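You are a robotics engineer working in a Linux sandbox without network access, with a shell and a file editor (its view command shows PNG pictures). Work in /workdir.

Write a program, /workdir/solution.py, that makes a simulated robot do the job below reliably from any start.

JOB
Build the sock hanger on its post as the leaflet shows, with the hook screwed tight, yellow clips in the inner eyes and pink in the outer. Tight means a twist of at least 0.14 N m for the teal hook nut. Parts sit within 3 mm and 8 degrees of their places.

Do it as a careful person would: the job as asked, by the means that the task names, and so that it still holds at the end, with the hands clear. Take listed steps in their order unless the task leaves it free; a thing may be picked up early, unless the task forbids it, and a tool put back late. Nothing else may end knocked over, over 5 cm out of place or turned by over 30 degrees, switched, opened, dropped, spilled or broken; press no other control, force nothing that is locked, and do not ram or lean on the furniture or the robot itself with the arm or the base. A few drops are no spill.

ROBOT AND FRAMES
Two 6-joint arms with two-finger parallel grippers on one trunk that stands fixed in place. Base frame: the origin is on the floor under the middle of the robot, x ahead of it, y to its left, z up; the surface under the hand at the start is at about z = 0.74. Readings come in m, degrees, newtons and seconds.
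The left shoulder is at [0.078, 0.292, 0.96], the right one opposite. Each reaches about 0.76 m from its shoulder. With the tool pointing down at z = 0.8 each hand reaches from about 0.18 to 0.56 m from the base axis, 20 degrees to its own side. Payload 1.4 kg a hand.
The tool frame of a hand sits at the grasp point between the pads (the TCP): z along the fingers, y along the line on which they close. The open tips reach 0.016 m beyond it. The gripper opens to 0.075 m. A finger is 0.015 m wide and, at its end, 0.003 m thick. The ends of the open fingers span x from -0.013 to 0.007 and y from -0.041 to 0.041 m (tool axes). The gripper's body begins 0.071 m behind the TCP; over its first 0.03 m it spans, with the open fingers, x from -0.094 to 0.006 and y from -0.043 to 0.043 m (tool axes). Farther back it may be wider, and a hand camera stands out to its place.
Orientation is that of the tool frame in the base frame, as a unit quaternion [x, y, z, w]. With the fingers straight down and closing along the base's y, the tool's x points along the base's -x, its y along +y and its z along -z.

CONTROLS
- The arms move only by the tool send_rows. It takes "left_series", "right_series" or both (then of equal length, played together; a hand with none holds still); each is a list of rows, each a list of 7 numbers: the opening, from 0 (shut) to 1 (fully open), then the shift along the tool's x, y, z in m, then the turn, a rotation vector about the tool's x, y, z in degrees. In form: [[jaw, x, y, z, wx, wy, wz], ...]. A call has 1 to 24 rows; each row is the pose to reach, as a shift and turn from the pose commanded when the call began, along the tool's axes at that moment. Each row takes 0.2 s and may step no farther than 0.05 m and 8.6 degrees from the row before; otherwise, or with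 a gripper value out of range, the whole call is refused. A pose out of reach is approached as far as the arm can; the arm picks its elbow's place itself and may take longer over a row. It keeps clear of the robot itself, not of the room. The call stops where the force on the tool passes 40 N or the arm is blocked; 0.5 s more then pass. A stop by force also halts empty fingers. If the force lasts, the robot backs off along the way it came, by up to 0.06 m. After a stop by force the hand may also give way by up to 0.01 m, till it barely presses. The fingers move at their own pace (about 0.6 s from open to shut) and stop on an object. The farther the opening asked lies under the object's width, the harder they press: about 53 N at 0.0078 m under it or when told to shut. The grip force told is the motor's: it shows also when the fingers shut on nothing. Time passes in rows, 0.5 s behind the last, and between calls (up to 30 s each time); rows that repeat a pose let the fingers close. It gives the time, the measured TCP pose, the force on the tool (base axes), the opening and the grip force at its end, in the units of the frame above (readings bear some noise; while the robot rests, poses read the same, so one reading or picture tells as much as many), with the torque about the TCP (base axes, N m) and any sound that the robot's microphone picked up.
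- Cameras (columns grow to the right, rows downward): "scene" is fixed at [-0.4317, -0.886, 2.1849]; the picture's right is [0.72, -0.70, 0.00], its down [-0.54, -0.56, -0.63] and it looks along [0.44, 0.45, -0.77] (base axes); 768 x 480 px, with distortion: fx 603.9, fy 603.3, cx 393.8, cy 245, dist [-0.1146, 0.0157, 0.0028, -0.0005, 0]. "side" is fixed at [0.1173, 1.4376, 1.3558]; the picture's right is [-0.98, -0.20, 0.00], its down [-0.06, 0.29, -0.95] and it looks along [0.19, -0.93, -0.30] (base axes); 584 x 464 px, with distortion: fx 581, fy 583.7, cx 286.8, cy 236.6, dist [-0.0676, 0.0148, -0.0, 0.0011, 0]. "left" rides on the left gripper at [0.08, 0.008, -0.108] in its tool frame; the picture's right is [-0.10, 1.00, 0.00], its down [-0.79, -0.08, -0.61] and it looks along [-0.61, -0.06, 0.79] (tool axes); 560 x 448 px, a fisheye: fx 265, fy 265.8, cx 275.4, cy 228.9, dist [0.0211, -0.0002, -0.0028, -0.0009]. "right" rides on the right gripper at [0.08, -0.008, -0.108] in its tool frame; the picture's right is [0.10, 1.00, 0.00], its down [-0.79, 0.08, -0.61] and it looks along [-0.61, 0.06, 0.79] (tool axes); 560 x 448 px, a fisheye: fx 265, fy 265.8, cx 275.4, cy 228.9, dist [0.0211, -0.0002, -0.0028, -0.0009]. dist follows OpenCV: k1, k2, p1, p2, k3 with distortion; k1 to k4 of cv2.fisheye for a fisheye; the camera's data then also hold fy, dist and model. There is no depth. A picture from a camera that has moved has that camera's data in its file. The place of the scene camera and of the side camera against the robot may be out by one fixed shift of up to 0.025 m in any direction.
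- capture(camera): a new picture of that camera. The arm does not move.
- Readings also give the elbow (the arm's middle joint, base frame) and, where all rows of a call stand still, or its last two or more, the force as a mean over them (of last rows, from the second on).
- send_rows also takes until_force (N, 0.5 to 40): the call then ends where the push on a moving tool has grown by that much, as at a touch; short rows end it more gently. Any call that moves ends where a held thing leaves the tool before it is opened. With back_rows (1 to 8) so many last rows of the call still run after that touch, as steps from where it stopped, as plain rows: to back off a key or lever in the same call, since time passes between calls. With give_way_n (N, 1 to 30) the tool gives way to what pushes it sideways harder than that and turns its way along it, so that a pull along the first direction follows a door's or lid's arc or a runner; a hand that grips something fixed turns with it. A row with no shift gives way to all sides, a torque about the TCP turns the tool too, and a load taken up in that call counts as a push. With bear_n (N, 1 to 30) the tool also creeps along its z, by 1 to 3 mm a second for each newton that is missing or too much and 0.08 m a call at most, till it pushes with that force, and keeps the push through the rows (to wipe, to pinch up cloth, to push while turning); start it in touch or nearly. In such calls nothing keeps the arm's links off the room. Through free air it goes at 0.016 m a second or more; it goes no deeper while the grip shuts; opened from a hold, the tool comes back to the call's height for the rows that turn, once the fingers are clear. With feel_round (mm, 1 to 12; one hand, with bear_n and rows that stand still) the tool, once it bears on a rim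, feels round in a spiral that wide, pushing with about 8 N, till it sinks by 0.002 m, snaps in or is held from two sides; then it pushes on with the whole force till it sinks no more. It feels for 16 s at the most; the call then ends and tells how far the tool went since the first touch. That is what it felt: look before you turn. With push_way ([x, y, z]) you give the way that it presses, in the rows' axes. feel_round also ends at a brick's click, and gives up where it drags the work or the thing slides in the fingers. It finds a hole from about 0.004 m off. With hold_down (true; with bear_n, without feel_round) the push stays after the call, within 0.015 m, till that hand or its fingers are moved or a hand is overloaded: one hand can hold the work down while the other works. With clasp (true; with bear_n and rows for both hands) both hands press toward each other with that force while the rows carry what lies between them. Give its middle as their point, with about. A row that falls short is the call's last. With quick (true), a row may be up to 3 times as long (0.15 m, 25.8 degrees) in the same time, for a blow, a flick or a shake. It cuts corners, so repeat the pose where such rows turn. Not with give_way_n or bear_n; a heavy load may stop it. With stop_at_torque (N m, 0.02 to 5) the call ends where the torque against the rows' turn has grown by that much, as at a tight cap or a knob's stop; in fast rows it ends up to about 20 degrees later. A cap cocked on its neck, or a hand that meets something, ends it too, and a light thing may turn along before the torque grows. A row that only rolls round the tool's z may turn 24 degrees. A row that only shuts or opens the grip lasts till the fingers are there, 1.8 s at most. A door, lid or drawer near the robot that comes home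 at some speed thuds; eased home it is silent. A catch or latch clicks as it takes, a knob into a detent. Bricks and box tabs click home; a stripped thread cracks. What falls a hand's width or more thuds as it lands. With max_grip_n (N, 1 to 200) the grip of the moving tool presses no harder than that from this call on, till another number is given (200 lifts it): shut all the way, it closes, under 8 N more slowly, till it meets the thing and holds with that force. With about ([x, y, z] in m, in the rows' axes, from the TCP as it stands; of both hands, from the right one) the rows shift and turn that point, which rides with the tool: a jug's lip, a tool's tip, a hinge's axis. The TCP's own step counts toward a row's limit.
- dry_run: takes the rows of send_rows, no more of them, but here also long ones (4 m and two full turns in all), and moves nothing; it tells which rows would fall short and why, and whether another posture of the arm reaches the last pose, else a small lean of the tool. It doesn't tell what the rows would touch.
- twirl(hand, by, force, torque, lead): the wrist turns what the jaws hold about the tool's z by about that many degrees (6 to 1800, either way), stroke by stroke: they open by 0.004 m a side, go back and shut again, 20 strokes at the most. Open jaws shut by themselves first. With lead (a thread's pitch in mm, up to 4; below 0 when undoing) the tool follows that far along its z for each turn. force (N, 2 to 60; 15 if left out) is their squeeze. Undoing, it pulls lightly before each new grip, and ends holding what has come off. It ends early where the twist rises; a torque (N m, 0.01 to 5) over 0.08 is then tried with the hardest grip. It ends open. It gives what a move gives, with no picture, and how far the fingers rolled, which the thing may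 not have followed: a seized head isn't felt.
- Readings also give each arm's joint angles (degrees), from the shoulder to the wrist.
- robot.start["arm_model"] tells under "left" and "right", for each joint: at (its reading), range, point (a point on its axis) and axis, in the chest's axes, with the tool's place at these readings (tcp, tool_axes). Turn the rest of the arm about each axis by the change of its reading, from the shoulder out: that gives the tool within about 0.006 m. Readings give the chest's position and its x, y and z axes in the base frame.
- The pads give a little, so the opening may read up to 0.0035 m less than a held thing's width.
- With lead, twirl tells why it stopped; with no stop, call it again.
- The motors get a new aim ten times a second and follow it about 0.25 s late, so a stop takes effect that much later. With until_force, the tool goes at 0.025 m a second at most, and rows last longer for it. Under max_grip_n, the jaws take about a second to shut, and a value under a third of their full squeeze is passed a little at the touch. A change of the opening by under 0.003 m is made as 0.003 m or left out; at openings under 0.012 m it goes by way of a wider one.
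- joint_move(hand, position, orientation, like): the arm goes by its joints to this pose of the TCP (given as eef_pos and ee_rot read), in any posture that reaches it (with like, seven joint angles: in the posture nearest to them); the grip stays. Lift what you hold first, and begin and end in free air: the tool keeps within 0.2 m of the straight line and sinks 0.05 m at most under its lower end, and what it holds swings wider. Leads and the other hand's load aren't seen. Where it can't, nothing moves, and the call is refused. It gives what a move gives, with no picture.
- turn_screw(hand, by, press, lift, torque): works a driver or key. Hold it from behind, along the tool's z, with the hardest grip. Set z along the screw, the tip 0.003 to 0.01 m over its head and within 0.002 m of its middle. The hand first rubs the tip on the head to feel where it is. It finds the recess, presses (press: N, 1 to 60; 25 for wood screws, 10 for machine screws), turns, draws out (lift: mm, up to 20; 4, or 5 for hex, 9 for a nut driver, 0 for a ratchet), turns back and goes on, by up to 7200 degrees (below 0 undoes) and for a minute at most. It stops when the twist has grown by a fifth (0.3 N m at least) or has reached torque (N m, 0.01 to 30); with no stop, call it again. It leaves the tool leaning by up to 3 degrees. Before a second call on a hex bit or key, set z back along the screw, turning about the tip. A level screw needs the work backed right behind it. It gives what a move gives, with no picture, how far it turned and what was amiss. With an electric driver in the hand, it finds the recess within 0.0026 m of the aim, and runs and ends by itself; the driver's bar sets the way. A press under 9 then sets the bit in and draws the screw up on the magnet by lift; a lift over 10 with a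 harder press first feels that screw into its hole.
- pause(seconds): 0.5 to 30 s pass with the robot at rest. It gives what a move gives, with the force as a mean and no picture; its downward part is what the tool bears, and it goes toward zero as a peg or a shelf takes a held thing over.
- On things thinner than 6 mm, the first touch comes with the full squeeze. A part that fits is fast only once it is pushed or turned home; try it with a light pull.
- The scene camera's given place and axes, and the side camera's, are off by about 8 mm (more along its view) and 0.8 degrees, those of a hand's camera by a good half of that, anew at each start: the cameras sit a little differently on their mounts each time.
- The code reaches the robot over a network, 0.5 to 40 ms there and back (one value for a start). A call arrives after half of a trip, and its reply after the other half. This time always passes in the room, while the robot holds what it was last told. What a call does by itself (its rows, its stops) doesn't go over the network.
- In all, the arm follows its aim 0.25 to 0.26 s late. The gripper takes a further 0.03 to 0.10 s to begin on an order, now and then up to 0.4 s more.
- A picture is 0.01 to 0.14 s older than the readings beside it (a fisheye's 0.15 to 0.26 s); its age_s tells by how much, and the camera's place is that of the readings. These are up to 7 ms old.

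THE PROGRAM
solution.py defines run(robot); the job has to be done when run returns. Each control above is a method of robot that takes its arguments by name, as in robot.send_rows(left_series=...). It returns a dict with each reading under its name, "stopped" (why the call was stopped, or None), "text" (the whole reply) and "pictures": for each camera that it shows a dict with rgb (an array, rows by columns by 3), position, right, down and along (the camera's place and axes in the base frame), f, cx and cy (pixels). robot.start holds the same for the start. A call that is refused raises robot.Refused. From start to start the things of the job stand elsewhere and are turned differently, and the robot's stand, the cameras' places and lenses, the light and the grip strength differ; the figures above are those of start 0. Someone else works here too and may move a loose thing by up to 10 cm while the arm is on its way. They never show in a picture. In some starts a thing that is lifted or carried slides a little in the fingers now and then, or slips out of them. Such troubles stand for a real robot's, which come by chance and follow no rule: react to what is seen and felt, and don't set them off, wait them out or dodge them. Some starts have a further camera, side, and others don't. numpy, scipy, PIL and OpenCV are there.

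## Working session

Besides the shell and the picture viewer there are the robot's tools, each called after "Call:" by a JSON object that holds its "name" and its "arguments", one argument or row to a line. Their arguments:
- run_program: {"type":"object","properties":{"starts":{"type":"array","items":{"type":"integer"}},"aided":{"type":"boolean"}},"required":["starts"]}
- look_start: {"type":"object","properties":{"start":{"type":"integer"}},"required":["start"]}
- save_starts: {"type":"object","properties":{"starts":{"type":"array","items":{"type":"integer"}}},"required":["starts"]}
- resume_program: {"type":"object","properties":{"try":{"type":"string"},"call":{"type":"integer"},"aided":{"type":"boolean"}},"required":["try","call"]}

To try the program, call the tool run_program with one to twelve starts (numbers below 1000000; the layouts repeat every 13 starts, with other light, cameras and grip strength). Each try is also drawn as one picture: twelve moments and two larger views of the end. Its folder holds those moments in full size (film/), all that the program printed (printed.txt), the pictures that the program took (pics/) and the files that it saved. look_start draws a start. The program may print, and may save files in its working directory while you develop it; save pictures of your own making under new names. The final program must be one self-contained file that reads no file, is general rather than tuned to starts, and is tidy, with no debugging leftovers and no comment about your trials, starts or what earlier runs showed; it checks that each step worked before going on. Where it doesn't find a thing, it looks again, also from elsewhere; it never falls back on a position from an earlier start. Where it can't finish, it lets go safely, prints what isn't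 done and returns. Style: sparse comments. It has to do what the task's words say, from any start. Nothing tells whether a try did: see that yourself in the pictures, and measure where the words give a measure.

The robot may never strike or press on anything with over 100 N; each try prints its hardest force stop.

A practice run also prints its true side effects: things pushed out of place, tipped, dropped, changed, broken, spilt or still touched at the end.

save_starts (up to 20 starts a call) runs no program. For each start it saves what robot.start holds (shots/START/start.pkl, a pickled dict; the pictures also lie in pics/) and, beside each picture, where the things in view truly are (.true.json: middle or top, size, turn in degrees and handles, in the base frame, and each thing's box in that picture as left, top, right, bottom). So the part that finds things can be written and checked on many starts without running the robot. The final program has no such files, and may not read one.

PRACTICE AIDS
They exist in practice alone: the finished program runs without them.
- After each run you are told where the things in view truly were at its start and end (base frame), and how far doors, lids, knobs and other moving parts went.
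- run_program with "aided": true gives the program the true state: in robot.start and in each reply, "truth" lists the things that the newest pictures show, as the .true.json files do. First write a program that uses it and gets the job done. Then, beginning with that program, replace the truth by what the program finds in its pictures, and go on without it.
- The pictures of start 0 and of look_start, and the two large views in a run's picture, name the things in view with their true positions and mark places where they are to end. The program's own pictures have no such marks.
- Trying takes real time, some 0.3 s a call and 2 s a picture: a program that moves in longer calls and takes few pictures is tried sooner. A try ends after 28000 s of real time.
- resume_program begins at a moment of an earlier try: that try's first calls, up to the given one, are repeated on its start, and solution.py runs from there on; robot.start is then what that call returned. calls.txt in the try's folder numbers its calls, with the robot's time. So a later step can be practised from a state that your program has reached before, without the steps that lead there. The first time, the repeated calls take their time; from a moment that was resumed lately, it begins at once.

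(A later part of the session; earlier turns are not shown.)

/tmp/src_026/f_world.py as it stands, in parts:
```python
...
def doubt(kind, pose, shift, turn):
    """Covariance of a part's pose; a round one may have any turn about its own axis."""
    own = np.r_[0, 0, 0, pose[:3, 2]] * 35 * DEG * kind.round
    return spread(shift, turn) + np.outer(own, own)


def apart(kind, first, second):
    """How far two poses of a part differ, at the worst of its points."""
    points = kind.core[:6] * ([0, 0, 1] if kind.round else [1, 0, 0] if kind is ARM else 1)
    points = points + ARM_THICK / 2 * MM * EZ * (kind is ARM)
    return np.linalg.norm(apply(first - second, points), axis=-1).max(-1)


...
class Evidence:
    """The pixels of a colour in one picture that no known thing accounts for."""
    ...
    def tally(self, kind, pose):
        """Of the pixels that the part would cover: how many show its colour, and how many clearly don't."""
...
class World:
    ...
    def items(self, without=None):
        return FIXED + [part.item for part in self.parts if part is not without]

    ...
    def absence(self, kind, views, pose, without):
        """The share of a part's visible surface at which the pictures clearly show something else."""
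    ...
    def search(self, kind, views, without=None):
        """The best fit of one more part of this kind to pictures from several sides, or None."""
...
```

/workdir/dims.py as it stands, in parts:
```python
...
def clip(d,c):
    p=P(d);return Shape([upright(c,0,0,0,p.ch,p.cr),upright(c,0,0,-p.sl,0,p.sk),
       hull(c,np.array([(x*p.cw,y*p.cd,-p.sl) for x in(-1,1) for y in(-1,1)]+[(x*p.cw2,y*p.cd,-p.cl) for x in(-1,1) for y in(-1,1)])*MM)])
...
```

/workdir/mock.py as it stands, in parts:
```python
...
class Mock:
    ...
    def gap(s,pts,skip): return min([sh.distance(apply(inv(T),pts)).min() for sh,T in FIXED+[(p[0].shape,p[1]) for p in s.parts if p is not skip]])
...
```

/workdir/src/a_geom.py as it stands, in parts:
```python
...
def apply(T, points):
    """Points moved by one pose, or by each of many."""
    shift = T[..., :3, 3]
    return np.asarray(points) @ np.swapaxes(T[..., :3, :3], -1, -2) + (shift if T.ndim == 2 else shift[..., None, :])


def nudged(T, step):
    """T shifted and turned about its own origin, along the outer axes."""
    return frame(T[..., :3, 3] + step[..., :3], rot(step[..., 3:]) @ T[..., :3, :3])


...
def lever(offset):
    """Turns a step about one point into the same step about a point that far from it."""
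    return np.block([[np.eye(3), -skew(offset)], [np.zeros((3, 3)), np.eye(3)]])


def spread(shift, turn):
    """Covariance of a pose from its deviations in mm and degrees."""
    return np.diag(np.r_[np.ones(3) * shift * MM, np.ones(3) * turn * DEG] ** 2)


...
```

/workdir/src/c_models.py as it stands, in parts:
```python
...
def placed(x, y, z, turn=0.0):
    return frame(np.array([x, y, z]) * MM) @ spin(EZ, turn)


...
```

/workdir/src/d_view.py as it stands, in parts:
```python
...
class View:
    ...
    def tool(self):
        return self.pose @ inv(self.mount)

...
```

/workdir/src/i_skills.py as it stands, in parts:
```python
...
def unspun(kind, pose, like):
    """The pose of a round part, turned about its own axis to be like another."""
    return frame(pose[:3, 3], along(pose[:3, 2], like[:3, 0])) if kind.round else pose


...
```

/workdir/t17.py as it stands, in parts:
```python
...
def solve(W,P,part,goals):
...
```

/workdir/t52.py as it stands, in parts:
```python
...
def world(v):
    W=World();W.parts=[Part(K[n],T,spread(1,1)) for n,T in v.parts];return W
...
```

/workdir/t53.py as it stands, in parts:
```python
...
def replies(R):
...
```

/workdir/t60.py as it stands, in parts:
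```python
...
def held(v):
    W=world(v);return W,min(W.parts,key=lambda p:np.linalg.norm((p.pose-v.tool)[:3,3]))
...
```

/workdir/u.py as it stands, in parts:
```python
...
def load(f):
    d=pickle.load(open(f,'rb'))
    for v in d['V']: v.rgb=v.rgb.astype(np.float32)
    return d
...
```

```bash
cd /workdir; cat > t63.py <<'E'
import pickle,numpy as np,collections
res=pickle.load(open('/tmp/res0.pkl','rb'))+pickle.load(open('/tmp/res1.pkl','rb'))
def ok(r): 
    plain=r[0]>.75 and r[1]>30;least=.35
    return r[3]<(.4 if plain else .15) and (r[0]>least or r[2]<16)
def old(a,b):
    if ok(a) and a[0]>.78: return a
    va=a[0]+max(.15,7/(a[2]+1)) if ok(a) else -1;vb=b[0] if ok(b) else -1
    return None if max(va,vb)<0 else a if va>=vb else b
def mk(th,k,m,ws):
    def f(a,b):
        if ok(a) and a[0]>th: return a
        if not ok(b): return a if ok(a) else None
        if not ok(a): return b
        va,vb=a[4]-k*a[5],b[4]-k*b[5]
        return b if (vb-va)/(a[4]+b[4]+50)*2+ws*(b[0]-a[0])>m else a
    return f
def ev(name,f):
    S=collections.defaultdict(lambda:np.zeros(4,int))
    for R,c,k,s,d,row in res:
        r=f(*row);S[('clip' if 'clip' in k else 'other',s)]+=[1,r is None,r is not None and r[6]>3,r is not None and r[6]>6]
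    print(name,' '.join('%s%d %s'%(k+(v,)) for k,v in sorted(S.items())))
ev('old',old);ev('oracle',lambda a,b:min(a,b,key=lambda r:r[6]));ev('narrow',lambda a,b:a if ok(a) else None)
for th in (.78,.9,1.1):
  for k in (1,2):
    for m,ws in ((.02,0),(.05,0),(.03,.1),(.05,.2),(.08,.3)): ev((th,k,m,ws),mk(th,k,m,ws))
E
python3 t63.py
```

```text
old clip0 [349   0  13   2] clip1 [349   1 168 116] other0 [217   0   3   0] other1 [217   2  53  22]
oracle clip0 [349   0  10   2] clip1 [349   0 111  71] other0 [217   0   3   0] other1 [217   0  38  14]
narrow clip0 [349   0  12   2] clip1 [349  13 192 136] other0 [217   0   3   0] other1 [217   9  81  50]
(0.78, 1, 0.02, 0) clip0 [349   0  15   2] clip1 [349   1 158 100] other0 [217   0   8   5] other1 [217   2  61  27]
(0.78, 1, 0.05, 0) clip0 [349   0  14   2] clip1 [349   1 163 106] other0 [217   0   8   5] other1 [217   2  64  29]
(0.78, 1, 0.03, 0.1) clip0 [349   0  15   2] clip1 [349   1 158 101] other0 [217   0   8   5] other1 [217   2  54  21]
(0.78, 1, 0.05, 0.2) clip0 [349   0  14   2] clip1 [349   1 158 102] other0 [217   0   8   5] other1 [217   2  54  21]
(0.78, 1, 0.08, 0.3) clip0 [349   0  13   2] clip1 [349   1 159 104] other0 [217   0   8   5] other1 [217   2  54  21]
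(0.78, 2, 0.02, 0) clip0 [349   0  15   3] clip1 [349   1 160 102] other0 [217   0   8   5] other1 [217   2  58  25]
(0.78, 2, 0.05, 0) clip0 [349   0  14   2] clip1 [349   1 163 105] other0 [217   0   8   5] other1 [217   2  63  28]
(0.78, 2, 0.03, 0.1) clip0 [349   0  15   3] clip1 [349   1 159 101] other0 [217   0   8   5] other1 [217   2  54  21]
(0.78, 2, 0.05, 0.2) clip0 [349   0  14   2] clip1 [349   1 160 102] other0 [217   0   8   5] other1 [217   2  54  21]
(0.78, 2, 0.08, 0.3) clip0 [349   0  14   2] clip1 [349   1 162 107] other0 [217   0   8   5] other1 [217   2  54  21]
(0.9, 1, 0.02, 0) clip0 [349   0  16   3] clip1 [349   1 143  92] other0 [217   0  12   6] other1 [217   2  58  26]
(0.9, 1, 0.05, 0) clip0 [349   0  15   3] clip1 [349   1 151 100] other0 [217   0  11   6] other1 [217   2  62  28]
(0.9, 1, 0.03, 0.1) clip0 [349   0  16   3] clip1 [349   1 143  93] other0 [217   0  11   6] other1 [217   2  50  20]
(0.9, 1, 0.05, 0.2) clip0 [349   0  15   3] clip1 [349   1 146  97] other0 [217   0  11   6] other1 [217   2  51  20]
(0.9, 1, 0.08, 0.3) clip0 [349   0  14   3] clip1 [349   1 149  99] other0 [217   0  11   6] other1 [217   2  52  20]
(0.9, 2, 0.02, 0) clip0 [349   0  16   4] clip1 [349   1 143  93] other0 [217   0  12   6] other1 [217   2  55  24]
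(0.9, 2, 0.05, 0) clip0 [349   0  15   3] clip1 [349   1 151  99] other0 [217   0  11   6] other1 [217   2  60  27]
(0.9, 2, 0.03, 0.1) clip0 [349   0  16   4] clip1 [349   1 143  91] other0 [217   0  11   6] other1 [217   2  50  20]
(0.9, 2, 0.05, 0.2) clip0 [349   0  15   3] clip1 [349   1 146  96] other0 [217   0  11   6] other1 [217   2  51  20]
(0.9, 2, 0.08, 0.3) clip0 [349   0  15   3] clip1 [349   1 151 101] other0 [217   0  11   6] other1 [217   2  51  20]
(1.1, 1, 0.02, 0) clip0 [349   0  18   5] clip1 [349   1 134  87] other0 [217   0  12   6] other1 [217   2  57  25]
(1.1, 1, 0.05, 0) clip0 [349   0  17   5] clip1 [349   1 145  96] other0 [217   0  11   6] other1 [217   2  61  27]
(1.1, 1, 0.03, 0.1) clip0 [349   0  18   5] clip1 [349   1 135  88] other0 [217   0  11   6] other1 [217   2  49  19]
(1.1, 1, 0.05, 0.2) clip0 [349   0  17   5] clip1 [349   1 140  93] other0 [217   0  11   6] other1 [217   2  50  19]
(1.1, 1, 0.08, 0.3) clip0 [349   0  16   5] clip1 [349   1 146  97] other0 [217   0  11   6] other1 [217   2  51  19]
(1.1, 2, 0.02, 0) clip0 [349   0  18   6] clip1 [349   1 134  88] other0 [217   0  12   6] other1 [217   2  54  23]
(1.1, 2, 0.05, 0) clip0 [349   0  17   5] clip1 [349   1 144  95] other0 [217   0  11   6] other1 [217   2  59  26]
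(1.1, 2, 0.03, 0.1) clip0 [349   0  18   6] clip1 [349   1 135  86] other0 [217   0  11   6] other1 [217   2  49  19]
(1.1, 2, 0.05, 0.2) clip0 [349   0  17   5] clip1 [349   1 139  92] other0 [217   0  11   6] other1 [217   2  50  19]
(1.1, 2, 0.08, 0.3) clip0 [349   0  17   5] clip1 [349   1 147  99] other0 [217   0  11   6] other1 [217   2  50  19]
```

```bash
cd /workdir; grep -h "BOARD MOVED" runs/027_start154/log.txt | head -20; grep -A3 -E "^--- (594|596|597|599|611|613|614) " runs/027_start154/replies.txt | cut -c1-420; python3 vc.py 027_start154 1.0 p 593 595 598 610 612 615
```

```text
2892 c611 t949 BOARD MOVED [-1.  0. -5.] 0.0
2915 c613 t951 BOARD MOVED [-8.  2. 26.] 0.0
2924 c614 t952 BOARD MOVED [-2. -1. -4.] 0.0
2945 c616 t954 BOARD MOVED [ 0. -6.  0.] 0.0
3064 c645 t990 BOARD MOVED [1. 4. 1.] 0.0
3071 c646 t991 BOARD MOVED [-1. -2. -1.] 0.0
3506 c751 t1183 BOARD MOVED [-2.  5.  1.] 0.0
3518 c754 t1185 BOARD MOVED [-1.  1. -1.] 0.0
3927 c835 t1353 BOARD MOVED [ 9. -2.  0.] 0.0
3980 c846 t1366 BOARD MOVED [ 5. -1. -1.] 0.0
4020 c848 t1372 BOARD MOVED [ 5.  6. -2.] 0.0
4085 c860 t1392 BOARD MOVED [-2. -2.  1.] 0.0
4093 c861 t1392 BOARD MOVED [ 3.  1. -1.] 0.0
4154 c870 t1409 BOARD MOVED [6. 5. 1.] 0.0
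4169 c871 t1410 BOARD MOVED [10.  1. -1.] 0.0
4193 c874 t1418 BOARD MOVED [ 1. -4.  0.] 0.0
4320 c899 t1475 BOARD MOVED [-20.   0.   2.] 0.0
4367 c902 t1482 BOARD MOVED [ 5. -6. -4.] 0.0
4387 c903 t1483 BOARD MOVED [4. 1. 0.] 0.0
4473 c913 t1507 BOARD MOVED [-1. -1.  1.] 0.0
--- 594 send_rows {} 
 t: 932.4
left_eef_pos: [0.2412, 0.5171, 1.0335]
left_ee_rot: [-0.42, 0.903, 0.037, 0.082]
--
--- 596 send_rows {} 
 t: 934.1
left_eef_pos: [0.2412, 0.5171, 1.0335]
left_ee_rot: [-0.419, 0.903, 0.037, 0.082]
--
--- 597 send_rows {} 
 t: 935.9
left_eef_pos: [0.2413, 0.5171, 1.0335]
left_ee_rot: [-0.419, 0.903, 0.037, 0.082]
--
--- 599 send_rows {} 
 t: 937.9
left_eef_pos: [0.2412, 0.5171, 1.0335]
left_ee_rot: [-0.419, 0.903, 0.037, 0.082]
--
--- 611 send_rows {} 
 t: 949.1
left_eef_pos: [0.2412, 0.5171, 1.0335]
left_ee_rot: [-0.419, 0.903, 0.037, 0.082]
--
--- 613 send_rows {} 
 t: 951.4
left_eef_pos: [0.2412, 0.5171, 1.0335]
left_ee_rot: [-0.419, 0.903, 0.037, 0.082]
--
--- 614 joint_move {'hand': 'right', 'position': [0.3829069051249417, -0.06291002723848585, 0.8940032708058843], 'like': [25.5, 32.0, 0.0, 85.8, 63.4, 78.9, 81.9], 'orientation': [0.47099790115477025, 0.8767445489802073, 0.04875570193729105, -0.08427843419224412]} 
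 t: 952.1
left_eef_pos: [0.2412, 0.5171, 1.0335]
left_ee_rot: [-0.419, 0.903, 0.037, 0.082]
```

View /workdir/v/a.png

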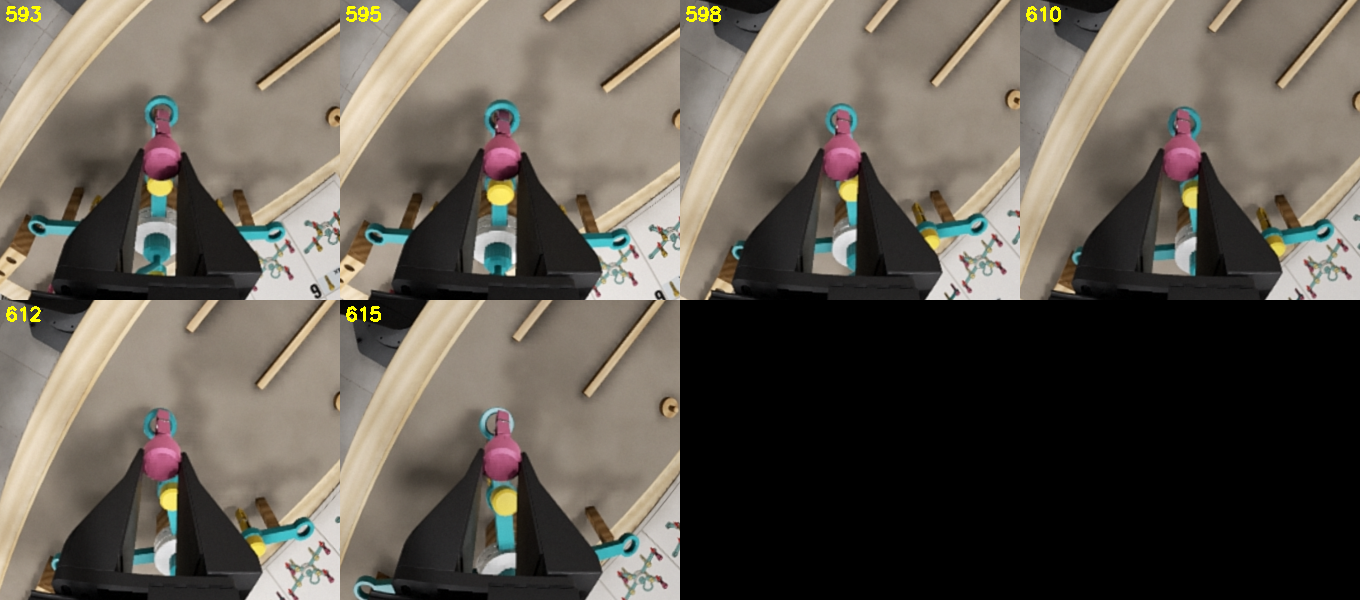

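```bash
cd /workdir; cat > t64.py <<'E'
import glob,re,numpy as np
for R in sorted(glob.glob('runs/0[12]*')):
    try: L=open(R+'/log.txt').read().split('\n')
    except: continue
    holding=False;n=0;out=[]
    for i,l in enumerate(L):
        w=l.split()
        if len(w)<4: continue
        if w[3]=='grip': holding=True;n+=1;k=0
        if 'slipped' in l: out.append(l)
        if w[3] in('seat','MISHAP','CHECKPOINT','STEP'): holding=False
        if holding and w[3]=='TRUTH' and 'mine-true' in l:
            k+=1;j=i-1-('SLID' in L[i-1])
            if 'confirm' not in L[j] or 'SLID' in L[i-1]: continue
            g=np.array(re.findall(r'-?\d+\.?\d*',L[j].split('[')[1]),float);e=np.array(re.findall(r'-?\d+\.?\d*',l.split('mine-true')[1]),float)
            if np.linalg.norm(g[:3])>2.2 or np.linalg.norm(g[3:5])>4 or np.linalg.norm(e)>3.2: out.append('%s k%d %s %s m-t %s'%(w[1],k,' '.join(L[j].split()[4:8]),g,e))
    if n: print(R,n,'grips');print('\n'.join('    '+o for o in out[:14]))
E
python3 t64.py | cut -c1-150 | tail -120
```

```text
    c199 k2 hook nut 0.55 27 [  1.8 -10.    3.7 -11.2  -0.9  -2. ] m-t [-0.8  1.  -0.5]
    c201 k3 hook nut 0.60 33 [-0.9  2.7  0.   1.3  1.2  0.8] m-t [ 0.6 -1.8  0.1]
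    c204 k4 hook nut 0.49 27 [ 1.1 -4.5  1.4 -5.8 -1.2 -0.2] m-t [-0.7  0.  -0.2]
    c207 k5 hook nut 0.54 29 [  1.8 -10.4   2.9 -10.9  -0.4  -2.4] m-t [ 0.1 -0.6  0.2]
    c209 k6 hook nut 0.60 28 [ 1.3 -6.8  2.2 -6.3 -0.6 -0.6] m-t [ 0.8 -1.4  0.7]
    c463 k5 yellow clip 0.80 35 [ 0.   0.1  0.3 -1.4  0.8 -0. ] m-t [-0.5 -4.6  0.5]
    c465 k6 yellow clip 0.74 32 [-0.   0.2  0.5 -1.4  0.5  0. ] m-t [-0.8 -4.6 -0.7]
    c467 k7 yellow clip 0.79 34 [-0.2 -0.2 -0.3 -1.2  0.7 -0. ] m-t [-1.1 -4.4  0. ]
    c470 k8 yellow clip 0.71 32 [ 0.2  0.6  1.3 -1.7  0.4  0. ] m-t [-0.5 -4.4  0.9]
    c472 k9 yellow clip 0.77 33 [ 0.2  1.   1.8 -1.1  1.9  0. ] m-t [-0.8 -4.2 -0.4]
    c475 k10 yellow clip 0.76 35 [ 0.2  0.6  1.2 -1.5  0.6  0. ] m-t [-0.5 -4.1  0.7]
runs/023_start9 27 grips
    c99 k2 yellow clip 0.78 45 [-1.8 -1.2 -1.3 -1.8 -1.7 -3.2] m-t [-1.1  1.7  0.4]
    c290 k2 hanger arm 0.90 81 [ 0.2  0.7 -2.1  0.2 -0.2  0. ] m-t [-0.2 -0.9 -1. ]
    c307 k2 hanger arm 0.85 99 [-0.   1.8 -4.4 -1.5 -1.  -0.6] m-t [-0.2 -0.3  0. ]
    c322 k2 hanger arm 0.96 73 [ 0.5  0.2  2.6  1.  -0.4 -0.2] m-t [ 1.   1.  -0.8]
    c324 k3 hanger arm 0.93 74 [ 0.5  0.3  2.6  1.1 -0.3 -0.2] m-t [ 0.3  0.4 -0.9]
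    c327 k4 hanger arm 0.91 72 [ 0.5  0.2  2.5  1.  -0.3 -0.2] m-t [ 0.5  0.5 -0.2]
    c330 k5 hanger arm 0.91 74 [ 0.6  0.2  2.5  1.1 -0.3 -0.2] m-t [ 0.8  0.4 -0.7]
    c332 k6 hanger arm 0.91 75 [ 0.4  0.3  2.6  1.2 -0.3 -0.1] m-t [ 1.   1.2 -0.9]
    c356 k3 clamp disc 0.41 28 [ -1.5   0.1   0.3 -10.9 -11.2   0.5] m-t [ 2.7 -1.6  1.3]
    c359 k4 clamp disc 0.79 59 [ 0.8 -0.5 -0.1 -3.7 -6.6 -0. ] m-t [ 1.8 -0.8  0.8]
    c361 k5 clamp disc 0.62 40 [-0.2  0.1  0.6 -3.5 -6.8  0.1] m-t [-0.3 -1.2  0.7]
    c613 k2 yellow clip 0.92 77 [-0.4  0.4 -0.9  0.   0.7 -0. ] m-t [ 2.4 -0.2  2.4]
    c669 k1 yellow clip 0.85 70 [-0.8 -0.8 -3.2 -1.5  0.6 -0. ] m-t [ 2.3  1.2 -0.2]
    c674 k2 yellow clip 0.93 76 [-1.   0.7 -3.3  0.9  1.3 -0. ] m-t [ 0.4  0.1 -0.3]
runs/026_start132 4 grips
    c55 k1 yellow clip 0.62 10 [ 1.9  0.9 -0.5 -1.4 -1.6  1.4] m-t [-8.7 -4.7  0.6]
    c60 k2 yellow clip 0.68 21 [-0.   2.4  0.3 -2.9 -3.9  1. ] m-t [ -0.5 -10.9   0.3]
    c63 k3 yellow clip 0.65 15 [-0.2  0.4  0.4 -3.2 -7.1  1.3] m-t [ 0.6 -9.9 -0.2]
    c151 k1 yellow clip 0.40 14 [ 0.  -0.4 -0.2 -5.6 -8.9 -1.4] m-t [0.2 0.1 0.8]
    c160 k4 yellow clip 0.66 29 [-0.1 -0.6 -2.3 13.   4.8 -8.6] m-t [-0.6  0.6  1.6]
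runs/026_start135 21 grips
    c65 k8 yellow clip 0.92 11 [ 2.   1.4  0.5  4.9 -9.8 -3.7] m-t [0.2 0.7 1.3]
    c86 k1 pink clip 1.00 59 [ 1.8 -2.5 -6.  -7.9 -7.5  2.9] m-t [ 0.   0.2 -0. ]
    c92 k2 pink clip 1.00 78 [ 0.8  1.7 -4.2 -6.3 -6.3  0.2] m-t [0.3 0.2 0.7]
    c101 k1 pink clip 0.86 50 [ 0.9  2.1 -0.4  2.7  6.8  0.8] m-t [-0.1 -0.2  1.4]
    c105 k2 pink clip 0.90 60 [ 0.1  2.4 -0.5  0.7  7.7  0.8] m-t [-0.1 -1.6  1.5]
    c108 k3 pink clip 0.90 60 [0.  2.1 0.2 0.4 5.1 0.8] m-t [-0.4 -2.2  1.6]
    c209 k1 hanger arm 0.87 90 [ 2.   0.3 -3.6 -0.2 -0.3 -0.1] m-t [0.9 1.2 0.8]
    c213 k2 hanger arm 0.96 98 [-1.3 -1.5 -3.8 -0.4  0.2 -0. ] m-t [-0.5  0.1  0.8]
    c215 k3 hanger arm 0.91 93 [-1.3 -1.6 -4.  -0.7  0.1 -0.1] m-t [-0.1 -0.3  0.1]
    c217 k4 hanger arm 0.90 86 [-1.2 -1.7 -4.  -0.8 -0.2 -0.2] m-t [-0.1 -0.6 -0.1]
    c229 k1 hanger arm 0.85 81 [ 0.4  0.9  2.4  0.6 -0.  -0.7] m-t [0.3 0.1 0.3]
    c231 k2 hanger arm 0.87 84 [ 0.5  0.8  2.   0.4 -0.2 -0.6] m-t [ 1.1 -0.  -0.8]
    c245 k1 hanger arm 0.90 90 [ 2.5  0.3 -1.5  0.4 -0.2 -0.1] m-t [1.  0.7 0.5]
    c249 k2 hanger arm 0.85 82 [-2.   1.6 -1.6 -0.   0.5 -0. ] m-t [0.1 0.7 0.6]
runs/026_start136 1 grips
    c45 k1 pink clip 0.65 13 [-1.4  0.9 -0.5 -3.5  6.8  4. ] m-t [ 0.5 -0.2  1.6]
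    c64 k8 pink clip 0.71 12 [-0.8 -0.   0.3 -1.2  4.2 -1.8] m-t [-0.7  0.1  1.4]
runs/026_start138 14 grips
    c59 k2 pink clip 1.00 59 [-0.1 -0.5 -1.9  5.4 -3.7  1.3] m-t [ 0.5 -0.7  0.3]
    c72 k1 pink clip 0.70 26 [ -1.3   1.   -0.  -13.    9.5   1.8] m-t [ 0.8 -1.3 -0. ]
    c83 k3 pink clip 0.75 15 [-0.4 -1.3 -1.1 -1.7 -0.2  9.4] m-t [-3.1 -8.8 -0.9]
    c85 k4 pink clip 0.67 12 [-0.2 -1.5 -1.5 -2.1 -1.5 18.2] m-t [-3.  -8.6 -1. ]
    c87 k5 pink clip 0.84 16 [ -0.5  -0.9  -2.2   1.5  -0.7 -22.8] m-t [ -3.2 -10.8  -0.4]
    c94 k6 pink clip 0.91 20 [  0.9  -0.1  -2.5  -0.7   1.1 -19.8] m-t [10.7  3.  -2. ]
    c96 k7 pink clip 0.82 14 [ 0.2 -0.3 -5.  -3.   4.7 -8.5] m-t [10.3  3.  -0.8]
    c98 k8 pink clip 0.90 19 [  0.8  -0.   -2.3  -0.7   1.3 -19.9] m-t [10.2  3.  -1.2]
    c101 k9 pink clip 0.64 14 [ 0.8 -0.3  2.7  0.9 -2.5  3.7] m-t [13.2  5.3  0.4]
    c127 k1 pink clip 0.95 20 [ 0.3 -0.2  0.4 -4.2 -2.1  0.2] m-t [-0.7 -0.1  3.7]
    c179 k2 yellow clip 0.81 62 [-0.3  1.1  0.  -3.2  4.2  0. ] m-t [-0.3  0.6  0.7]
    c190 k1 yellow clip 0.49 40 [ 0.1  0.7  0.8 -0.  -4.6  0.3] m-t [-0.6  0.   0.6]
    c208 k8 yellow clip 1.00 13 [  0.3  -4.4  -0.1 -13.4  -0.9  -1.4] m-t [-0.5  1.  -0.5]
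    c254 k3 hanger arm 0.97 30 [-0.5 -0.1  0.2  0.1  0.1 -0.5] m-t [ 2.5  2.  -0.6]
runs/027_start144 21 grips
    c62 k6 yellow clip 0.85 35 [ -0.2   0.4  -0.8   5.9  -1.5 -22.6] m-t [ 1.1  3.3 -0.1]
    c69 k9 yellow clip 0.70 35 [ -0.3  -0.5   0.1   3.9  -1.  -44. ] m-t [-0.2  1.4 -0.3]
    c146 k1 yellow clip 0.97 63 [ 1.6  3.2 -0.5  1.9 -0.4 -3.6] m-t [-0.7  0.9 -0.6]
    c388 k3 clamp disc 0.49 46 [ 3.2 -1.5 -4.6 -3.  -8.2 28.5] m-t [-0.8  0.1  0.1]
    c390 k4 clamp disc 0.44 36 [ -5.2   0.1   0.3   0.7  -4.9 -16.2] m-t [-0.2 -0.6  1.1]
    c451 k3 hook nut 0.60 31 [ 0.9 -4.7  0.2 -6.6 -1.5 -1.4] m-t [ 1.4 -0.8  0.9]
    c453 k4 hook nut 0.54 29 [ 1.  -7.7  1.3 -9.9 -1.2 -2.1] m-t [ 0.4 -1.4  0.1]
    c597 k3 yellow clip 0.90 53 [-0.1  0.1  1.7  4.8 -1.7 15.8] m-t [1.5 2.9 1.6]
    c794 k2 pink clip 0.59 41 [ 2.5  1.3 -9.5  2.3 -4.4 -2.3] m-t [ 0.2  0.5 -0.6]
runs/027_start145 24 grips
    c50 k2 yellow clip 0.62 18 [ 1.3  2.6 -0.4  1.1  1.4 -0.8] m-t [ 0.7 -2.6  0. ]
    c53 k3 yellow clip 0.84 26 [-0.2  0.   0.4  1.2 -4.8  0.3] m-t [-0.1 -2.7  0.5]
    c73 k2 yellow clip 0.75 64 [-0.   0.1  0.5 -5.7 -1.7 -0.8] m-t [ 0.9 -1.4 -0. ]
    c78 k4 yellow clip 0.81 70 [ 0.4 -1.4  0.5 -4.  -1.3 -1.4] m-t [ 1.1 -2.9  0.6]
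    c85 k7 yellow clip 0.83 34 [ 0.8 -3.1  0.4  0.3 -1.1  6.9] m-t [ 0.1 -0.9  0.6]
    c93 k10 yellow clip 0.70 14 [ 1.1 -0.6 -0.3 -4.1 -5.8 23. ] m-t [-0.  -0.4 -1.6]
    c195 k1 yellow clip 0.96 67 [-1.8  0.7  0.2  3.4  2.8  2.8] m-t [ 0.1  0.8 -0.4]
    c203 k2 yellow clip 0.97 78 [ 0.2  1.  -0.6 -5.3 -2.7  0.4] m-t [0.3 0.2 0.6]
    c250 k1 pink clip 0.94 48 [-2.   0.1 -1.  18.3  5.1 -1.3] m-t [0.1 0.3 0.6]
    c257 k2 pink clip 0.99 73 [ 0.4  1.  -0.5 15.7  1.9 -1. ] m-t [-0.6  0.2  0.7]
    c280 k6 pink clip 0.82 18 [  0.8  -0.1   4.5 -10.2  -2.8 -23.8] m-t [ 0.2 -0.2  1.1]
    c327 k3 hanger arm 0.92 36 [ 1.3 -1.2  0.4  1.2  0.1 -0.1] m-t [ 3.5 -1.6  1.3]
    c359 k5 hanger arm 0.70 40 [ 1.4 -1.1  2.4  0.7  0.2 -0.2] m-t [-0.5  0.9  0.7]
    c450 k1 hook nut 0.89 95 [-5.   6.4  0.7 -6.8 -9.   5.4] m-t [2.5 0.6 0.1]
runs/027_start149 19 grips
    c45 k1 pink clip 0.91 21 [-0.6  0.  -0.4  6.6 -2.8 -0.8] m-t [-1.4 -0.5  0.3]
    c196 k2 hanger arm 0.87 81 [-0.5  0.1 -4.2  1.   2.1  0. ] m-t [-0.6  0.7  0.2]
    c198 k3 hanger arm 0.79 79 [-0.6 -0.2 -4.7  0.6  3.8 -0.2] m-t [0.2 0.4 0. ]
    c201 k4 hanger arm 0.84 89 [-0.5 -0.2 -4.8  1.5  3.  -0.2] m-t [0.1 1.  0.1]
    c203 k5 hanger arm 0.80 86 [-0.4 -0.1 -5.   1.5  3.1 -0.1] m-t [-0.   0.7  1. ]
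    c215 k1 hanger arm 0.89 102 [ 1.7 -0.1  3.3  0.6  1.1  0.1] m-t [ 1.  -0.4  0.1]
    c285 k2 clamp disc 0.86 80 [-2.5  0.1 -0.4  0.3  1.6  4.2] m-t [-0.4 -0.1  0.9]
    c287 k3 clamp disc 0.84 78 [-2.3  0.1 -0.7  0.1  1.5  5.4] m-t [0.1 0.5 0.3]
    c290 k4 clamp disc 0.84 79 [-2.3  0.1 -0.6  0.4  1.4 -5.8] m-t [-0.4 -0.1  0.1]
    c293 k5 clamp disc 0.81 79 [-2.1  0.1 -0.8 -0.   1.4 10.1] m-t [0.1 0.8 0.1]
    c317 k1 hook nut 0.90 96 [ 4.9  1.9  0.3  0.4  0.5 -3.5] m-t [-0.8  0.3  0.3]
    c321 k2 hook nut 0.80 88 [ 5.5  1.4  1.6  1.6 -3.4  0.4] m-t [ 0.7 -0.  -0.1]
    c323 k3 hook nut 0.86 89 [ 5.5  1.3  1.5  1.6 -3.3  0.4] m-t [ 0.4 -0.3 -0.6]
    c326 k4 hook nut 0.83 86 [ 5.5  1.3  1.5  1.6 -3.3  0.4] m-t [ 0.6 -1.3 -0.2]
runs/027_start154 19 grips
    c53 k1 pink clip 0.97 61 [ -1.2   0.5  -0.3 -14.3  -0.9  -3.6] m-t [-0.2  0.   0.4]
    c61 k2 pink clip 0.95 72 [ -0.   -0.7   0.5  -9.1 -10.4   1.7] m-t [-0.9 -1.1  1.4]
    c80 k2 pink clip 0.73 47 [ 1.  -3.7 -1.6  2.3  0.2 12.1] m-t [ 0.1 -0.7 -0.4]
    c85 k4 pink clip 0.81 58 [ 1.4 -4.9 -2.1  4.4  0.2 10.3] m-t [-0.2 -0.3 -0.4]
    c88 k5 pink clip 0.78 56 [ 1.5 -4.5 -2.1  4.   0.7 12.1] m-t [-0.2  0.4  0.1]
    c95 k8 pink clip 0.84 38 [ 0.2 -1.6 -2.  -0.1 -0.6  5.8] m-t [-0.1 -1.2 -1.2]
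    c98 k9 pink clip 0.76 29 [ 1.1 -4.1 -1.9  3.8 -1.  58.7] m-t [1.1 1.2 0.4]
    c296 k2 hook nut 0.58 66 [-3.9 -0.2  2.   0.6 -2.5  1.4] m-t [0.2 1.2 5. ]
    c530 k3 yellow clip 0.85 39 [ -0.3  -0.6  -1.    6.3   1.7 -31.9] m-t [-0.   1.7  0.7]
    c536 k5 yellow clip 0.79 31 [-0.4 -1.  -1.1  5.   0.6 31.3] m-t [-0.5  2.1  1.2]
    c598 k5 pink clip 0.78 39 [ -0.4   0.5  -0.1   5.7   4.2 -11.7] m-t [0.  0.1 2. ]
    c600 k6 pink clip 0.74 28 [ -0.6   0.6   0.5   3.2   0.  -10.4] m-t [ 2.9 -2.9  1. ]
    c607 k9 pink clip 0.95 40 [-0.2  0.2 -0.1  0.6 -0.6 -8.7] m-t [ 1.6 -2.9  1.6]
    c610 k10 pink clip 0.83 35 [-0.2  0.1  0.3  0.3 -0.  -5.2] m-t [ 1.9 -2.9  1.5]
```

```bash
cd /workdir; cat > t65.py <<'E'
import glob,re,numpy as np
nums=lambda s:np.array(re.findall(r'-?\d+\.?\d*',s),float)
for R in sorted(glob.glob('runs/02[67]*')):
    L=open(R+'/log.txt').read().split('\n');F={}
    for b in open(R+'/replies.txt').read().split('--- ')[1:]:
        c=int(b.split()[0]);F[c]={h:nums(re.search(h+r'_contact_force: (.*)',b).group(1)) for h in('left','right') if h+'_contact_force' in b}
    rows=[]
    for i,l in enumerate(L):
        w=l.split()
        if len(w)<4: continue
        if w[3]=='STEP': hand='left' if ' left ' in l else 'right';kind=w[4];rows.append([kind[:1]])
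        if w[3]=='line' and kind in('pink','yellow') and 'confirm hanger arm' in L[i-1]:
            c=int(w[1][1:]);m=nums(l.split('[')[1]);a=L[i-1].split();rows[-1].append('%s:z%.1f f%.0f s%s'%(w[4],m[2],F[c-1][hand][2],a[6][1:]))
        if w[3]=='seat' and len(rows[-1])>1: rows[-1].append('seat z%.1f f%.0f'%(nums(l.split('[')[1])[2],nums(l.split('[')[2])[2]))
    print(R)
    for r in rows:
        if len(r)>1: print(' ',' | '.join(r)[:200])
E
python3 t65.py
```

```text
runs/026_start132
runs/026_start135
  y | 60:z0.6 f-0 s.00 | 46:z2.8 f1 s.00 | 10:z-0.1 f1 s.00 | seat z-1.5 f4
  y | 60:z-0.2 f1 s.99 | 60:z-0.6 f1 s.96 | 60:z-1.8 f1 s.95 | 46:z-0.3 f1 s.94 | 10:z0.1 f1 s.94 | seat z-0.2 f4
  y | 60:z-3.6 f1 s.96 | 46:z0.5 f1 s.97 | 10:z0.4 f1 s.00 | seat z-1.5 f2
  y | 60:z-0.5 f1 s.96 | 46:z-3.2 f0 s.00 | 10:z0.3 f1 s.00 | 10:z-2.0 f1 s.00 | seat z-0.5 f2
  p | 60:z0.9 f1 s.96 | 46:z-2.1 f2 s.98 | 10:z-2.0 f0 s.95 | 10:z-1.2 f1 s.93 | 10:z-1.1 f1 s.00 | seat z-1.3 f3
  p | 60:z-0.0 f-0 s.97 | 60:z-0.3 f1 s.99 | 46:z-0.2 f1 s.99 | 10:z0.6 f1 s.99 | seat z0.2 f9
  p | 60:z-0.1 f1 s.00 | 60:z-1.8 f1 s.00 | 46:z-1.1 f0 s.00 | 10:z0.2 f0 s.97 | 10:z-0.8 f0 s.00 | seat z-0.3 f1
  p | 60:z-0.7 f-0 s.96 | 46:z-2.1 f1 s.96 | 10:z0.0 f2 s.96 | seat z-0.3 f5
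runs/026_start136
runs/026_start138
runs/027_start144
  y | 60:z-0.8 f2 s.89 | 60:z-1.8 f0 s.00 | 60:z-0.2 f1 s.99 | 46:z-0.6 f1 s.99 | 10:z1.1 f1 s.00 | seat z0.1 f1
  y | 60:z-0.1 f0 s.96 | 46:z-0.4 f0 s.00 | 10:z-0.7 f-0 s.98 | seat z0.0 f2
  y | 60:z-1.0 f0 s.97 | 46:z1.4 f0 s.95 | 10:z0.2 f2 s.95 | seat z0.1 f1
  y | 60:z1.0 f2 s.98 | 46:z0.1 f2 s.99 | 10:z1.3 f1 s.97 | seat z-0.3 f0
  p | 60:z0.9 f-0 s.00 | 46:z0.9 f1 s.00 | 10:z0.9 f1 s.98 | seat z0.2 f3
  p | 60:z-1.1 f2 s.00 | 60:z-2.2 f0 s.94 | 60:z-0.6 f1 s.98 | 46:z-2.3 f1 s.97 | 10:z-1.4 f2 s.00 | seat z-3.0 f3
  p | 60:z0.8 f1 s.93 | 60:z0.0 f2 s.94 | 46:z4.0 f0 s.96 | 10:z1.7 f2 s.96 | 10:z1.5 f0 s.95 | 10:z-1.5 f1 s.96 | seat z0.2 f0
  p | 60:z3.2 f1 s.93 | 46:z-1.8 f-0 s.97 | 10:z4.1 f1 s.95 | seat z0.4 f3
runs/027_start145
  y | 60:z0.4 f1 s.99 | 46:z0.1 f1 s.98 | 10:z0.7 f-0 s.98 | seat z-1.0 f2
  y | 60:z-0.9 f1 s.96 | 46:z-0.9 f0 s.98 | 10:z-0.3 f1 s.92 | seat z0.0 f3
  y | 60:z0.7 f1 s.87 | 46:z0.9 f1 s.92 | 10:z0.9 f2 s.94 | seat z0.2 f2
  y | 60:z-2.0 f1 s.96 | 46:z1.8 f-1 s.00 | 10:z-4.8 f2 s.00 | 10:z3.2 f0 s.98 | 10:z-1.9 f-0 s.00 | seat z-1.2 f2
  p | 60:z-3.0 f0 s.95 | 46:z-1.0 f2 s.98 | 10:z1.3 f1 s.91 | seat z1.3 f5
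  p | 60:z-1.2 f0 s.00 | 60:z-0.2 f1 s.99 | 46:z-0.6 f1 s.99 | 10:z-0.1 f1 s.00 | 10:z0.2 f1 s.00 | 10:z-0.6 f0 s.99 | seat z1.6 f6
  p | 60:z-0.3 f1 s.91 | 46:z-1.6 f1 s.93 | 10:z0.1 f1 s.95 | seat z0.4 f2
  p | 60:z0.2 f0 s.92 | 60:z-2.0 f0 s.94 | 46:z5.0 f1 s.96 | 10:z0.3 f0 s.89 | 60:z-1.1 f1 s.97 | 60:z0.7 f1 s.87 | 60:z-2.7 f-1 s.97 | 46:z3.2 f1 s.96 | 10:z3.0 f1 s.91 | seat z1.3 f4
runs/027_start149
  y | 60:z-0.2 f1 s.99 | 46:z-0.4 f2 s.98 | 10:z-0.1 f1 s.97 | 10:z-0.8 f1 s.94 | 10:z0.7 f1 s.99 | seat z-0.1 f3
  y | 60:z-0.6 f-1 s.00 | 46:z0.4 f0 s.99 | 10:z1.0 f-0 s.00 | seat z0.3 f1
  y | 60:z-0.3 f1 s.97 | 46:z-0.8 f2 s.99 | 10:z0.2 f1 s.99 | 10:z-0.7 f1 s.00 | seat z-1.1 f1
  y | 60:z1.9 f2 s.00 | 46:z-0.1 f1 s.00 | 10:z0.9 f1 s.93 | seat z0.5 f1
  p | 60:z-1.7 f1 s.92 | 46:z-2.0 f2 s.89 | 10:z-0.4 f1 s.98 | 10:z-1.2 f1 s.00 | seat z-1.0 f2
  p | 60:z-2.6 f1 s.99 | 46:z0.6 f2 s.96 | 10:z-0.2 f1 s.00 | seat z1.5 f9
  p | 60:z-1.6 f1 s.00 | 60:z0.8 f1 s.00 | 60:z1.8 f1 s.99 | 46:z0.7 f-1 s.00 | 10:z1.8 f1 s.99 | 10:z0.9 f2 s.00 | seat z1.8 f1
  p | 60:z-0.4 f2 s.84 | 46:z-0.7 f1 s.90 | 10:z1.0 f2 s.92 | 10:z0.9 f2 s.90 | seat z1.2 f1
runs/027_start154
  y | 60:z-2.1 f1 s.98 | 46:z-1.5 f1 s.00 | 10:z-0.3 f2 s.00 | seat z-1.7 f2
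  y | 60:z1.6 f0 s.00 | 46:z-0.3 f0 s.00 | 10:z1.4 f0 s.94 | 10:z-0.6 f1 s.94 | seat z0.3 f2
  y | 60:z1.3 f-0 s.99 | 60:z-0.5 f1 s.98 | 60:z1.7 f-1 s.00 | 46:z1.9 f0 s.98 | 10:z0.8 f1 s.99 | seat z1.7 f0
  y | 60:z-0.8 f1 s.83 | 60:z1.0 f1 s.90 | 46:z1.1 f2 s.89 | 10:z2.8 f1 s.99 | 10:z0.4 f-0 s.98 | seat z0.2 f2
  p | 60:z-0.3 f0 s.90 | 46:z1.3 f1 s.94 | 60:z-0.8 f1 s.82 | 60:z1.8 f2 s.91 | 60:z-0.2 f2 s.86 | 46:z5.6 f4 s.58 | seat z2.2 f0
  p | 60:z-0.1 f1 s.52 | 60:z-2.4 f0 s.54 | 46:z4.0 f0 s.55
```

```bash
cd /workdir; cp -r src /tmp/src_027; grep -A26 -E "^--- 611 " runs/027_start154/replies.txt | grep -E "right|mean|---"; cat src/a_geom.py | sed -n 1,110p
```

```text
--- 611 send_rows {} 
right_eef_pos: [0.3796, -0.0645, 0.897]
right_ee_rot: [0.476, 0.877, 0.014, -0.068]
right_contact_force: [1.4, -0.7, 3.5]
right_torque: [-0.05, 0.02, 0.03]
right_width: 0.0199
right_grip_force: 57.7
right_joint angles: [27.0, 32.6, 0.0, 83.2, 67.2, 82.7, 83.8]
right_elbow: [0.204, -0.2259, 1.182]
right joints allow a turn about the tool's z of: [30.0, -210.0]
--- 613 send_rows {} 
import contextlib
import itertools
import math
from collections import namedtuple

import cv2
import numpy as np
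from scipy.linalg import block_diag
from scipy.ndimage import minimum_filter1d
from scipy.spatial import ConvexHull
from scipy.spatial.transform import Rotation

MM = 0.001
DEG = math.pi / 180
EX, EY, EZ = np.eye(3)
HANDS = ("left", "right")


# ---------------------------------------------------------------- frames

def unit(v):
    return v / np.maximum(np.linalg.norm(v, axis=-1, keepdims=True), 1e-12)


def rot(vector):
    return Rotation.from_rotvec(vector).as_matrix()


def rotvec(matrix):
    return Rotation.from_matrix(matrix).as_rotvec()


def frame(position=(0, 0, 0), rotation=np.eye(3)):
    position, rotation = np.asarray(position, float), np.asarray(rotation, float)
    T = np.zeros(np.broadcast_shapes(position.shape[:-1], rotation.shape[:-2]) + (4, 4))
    T[..., :3, :3], T[..., :3, 3], T[..., 3, 3] = rotation, position, 1
    return T


def skew(v):
    return np.array([[0, -v[2], v[1]], [v[2], 0, -v[0]], [-v[1], v[0], 0]])


def spin(axis, angle):
    angle, K = np.asarray(angle, float)[..., None, None], skew(axis)
    return frame(rotation=np.eye(3) + np.sin(angle) * K + (1 - np.cos(angle)) * (K @ K))


def inv(T):
    back = np.swapaxes(T[..., :3, :3], -1, -2)
    return frame(-(back @ T[..., :3, 3:])[..., 0], back)


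def apply(T, points):
    """Points moved by one pose, or by each of many."""
    shift = T[..., :3, 3]
    return np.asarray(points) @ np.swapaxes(T[..., :3, :3], -1, -2) + (shift if T.ndim == 2 else shift[..., None, :])


def nudged(T, step):
    """T shifted and turned about its own origin, along the outer axes."""
    return frame(T[..., :3, 3] + step[..., :3], rot(step[..., 3:]) @ T[..., :3, :3])


def gap(T, start):
    """The step for which nudged(start, step) is T."""
    return np.r_[T[:3, 3] - start[:3, 3], rotvec(T[:3, :3] @ start[:3, :3].T)]


def shifted(T, shift):
    return frame(T[..., :3, 3] + shift, T[..., :3, :3])


def lever(offset):
    """Turns a step about one point into the same step about a point that far from it."""
    return np.block([[np.eye(3), -skew(offset)], [np.zeros((3, 3)), np.eye(3)]])


def spread(shift, turn):
    """Covariance of a pose from its deviations in mm and degrees."""
    return np.diag(np.r_[np.ones(3) * shift * MM, np.ones(3) * turn * DEG] ** 2)


def along(axis, side=None):
    z = unit(np.asarray(axis, float))
    if side is None:
        side = EX if abs(z[0]) < 0.9 else EY
    x = unit(side - z * (side @ z))
    return np.column_stack([x, np.cross(z, x), z])


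def tool_pose(position, heading=0.0, pitch=0.0, roll=0.0):
    """Fingers down, camera behind; pitch swings the fingers toward the heading."""
    turn = spin(EZ, heading) @ spin(EY, math.pi - np.asarray(pitch)) @ spin(EX, roll)
    return frame(position, turn[..., :3, :3])


def heading(pose):
    return math.atan2(pose[1, 0], pose[0, 0])


def wrap(angle):
    return (angle + math.pi) % (2 * math.pi) - math.pi


# ---------------------------------------------------------------- kinematics

SHOULDER = {"left": np.array([0.06, 0.3, 0.96]), "right": np.array([0.06, -0.3, 0.96])}
AXES = np.array([EZ, EY, EY, EY, EX, EZ])
LINKS = np.array([[0.02, 0, 0], [0, 0, 0.264], [-0.06, 0, 0.245], [0, 0, 0.074], [0, 0, 0],
```

```bash
cd /workdir; cat > t66.py <<'E'
"""hold hypotheses with made-up slides; dumps features"""
from t52 import *
rng=np.random.default_rng(int(sys.argv[1]));H=pickle.load(open('/tmp/held.pkl','rb'))[int(sys.argv[1])::2];res=[]
t0=time.time()
FIRM, LOOSE = spread((1.2, 0.4, 1.2), (1.2, 2.2, 1.2)), spread((5, 0.6, 5), (4, 12, 4))
for R,c,f in H:
    v=pickle.load(open(f,'rb'));v.rgb=v.rgb.astype(np.float32);W=world(v)
    p=min(W.parts,key=lambda p:np.linalg.norm(p.centre-v.tool[:3,3]));k=p.kind
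    true=W.fit(k,[v],p.pose,doubt(k,p.pose,.8,.8),p,spans=(6,3)).pose
    E=Evidence(W,v,k.colour,p);pads=v.tool@placed(-2,0,8)
    down=-pads[2,:3]*[1,0,1]
    for slide in (0,1,2):
        d=np.r_[rng.normal(size=3)*[.7,.2,.7]*MM,rng.normal(size=3)*[.5,1,.5]*DEG]
        sw=np.clip(np.cross(apply(inv(pads)@true,k.centre),down)[1]/(15*MM),-1,1)
        if slide==1: d-=np.r_[down*rng.uniform(2,10)*MM,0,sw*rng.uniform(0,16)*DEG,0]
        if slide==2: d+=np.r_[rng.normal(size=3)*[2,0,2]*MM,rng.normal(size=3)*[1.5,9,1.5]*DEG]
        pose=pads@nudged(np.eye(4),d)@inv(pads)@true
        to_board=lever(pose[:3,3]-pads[:3,3])@np.kron(np.eye(2),pads[:3,:3]);row=[]
        sw=np.clip(np.cross(apply(inv(pads)@pose,k.centre),down)[1]/(15*MM),-1,1)
        drop,swivel=np.r_[down*5*MM,0,0,0],np.r_[0,0,0,0,sw*8*DEG,0]
        for mean,C,span in ((0*drop,FIRM,10),(drop+swivel,FIRM+np.outer(drop,drop)*.7+np.outer(swivel,swivel),16),(0*drop,LOOSE,30)):
            cover=to_board@C@to_board.T+doubt(k,pose,0,0);prior=nudged(pose,to_board@mean)
            fit=W.fit(k,[v],prior,cover,p,spans=(span,6,3));g=gap(unspun(k,fit.pose,prior),prior)
            tip=np.linalg.norm(apply(fit.pose-true,-60*MM*EZ)-true[:3,2]*(true[:3,2]@apply(fit.pose-true,-60*MM*EZ))) if 'clip' in k.name else apart(k,fit.pose,true)
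            row.append((fit.share,fit.count,fit.total,W.absence(k,[v],fit.pose,p),*E.tally(k,fit.pose),tip/MM,g@np.linalg.solve(cover,g)))
        res.append((R,c,k.name,slide,true[2,2],np.array(row)))
    if time.time()-t0>540: break
pickle.dump(res,open('/tmp/res%s.pkl'%sys.argv[1],'wb'));print(len(res)/3,len(H))
E
export OMP_NUM_THREADS=1; python3 t66.py 0 & python3 t66.py 1; wait
```

```text
283.0 283
283.0 283
```

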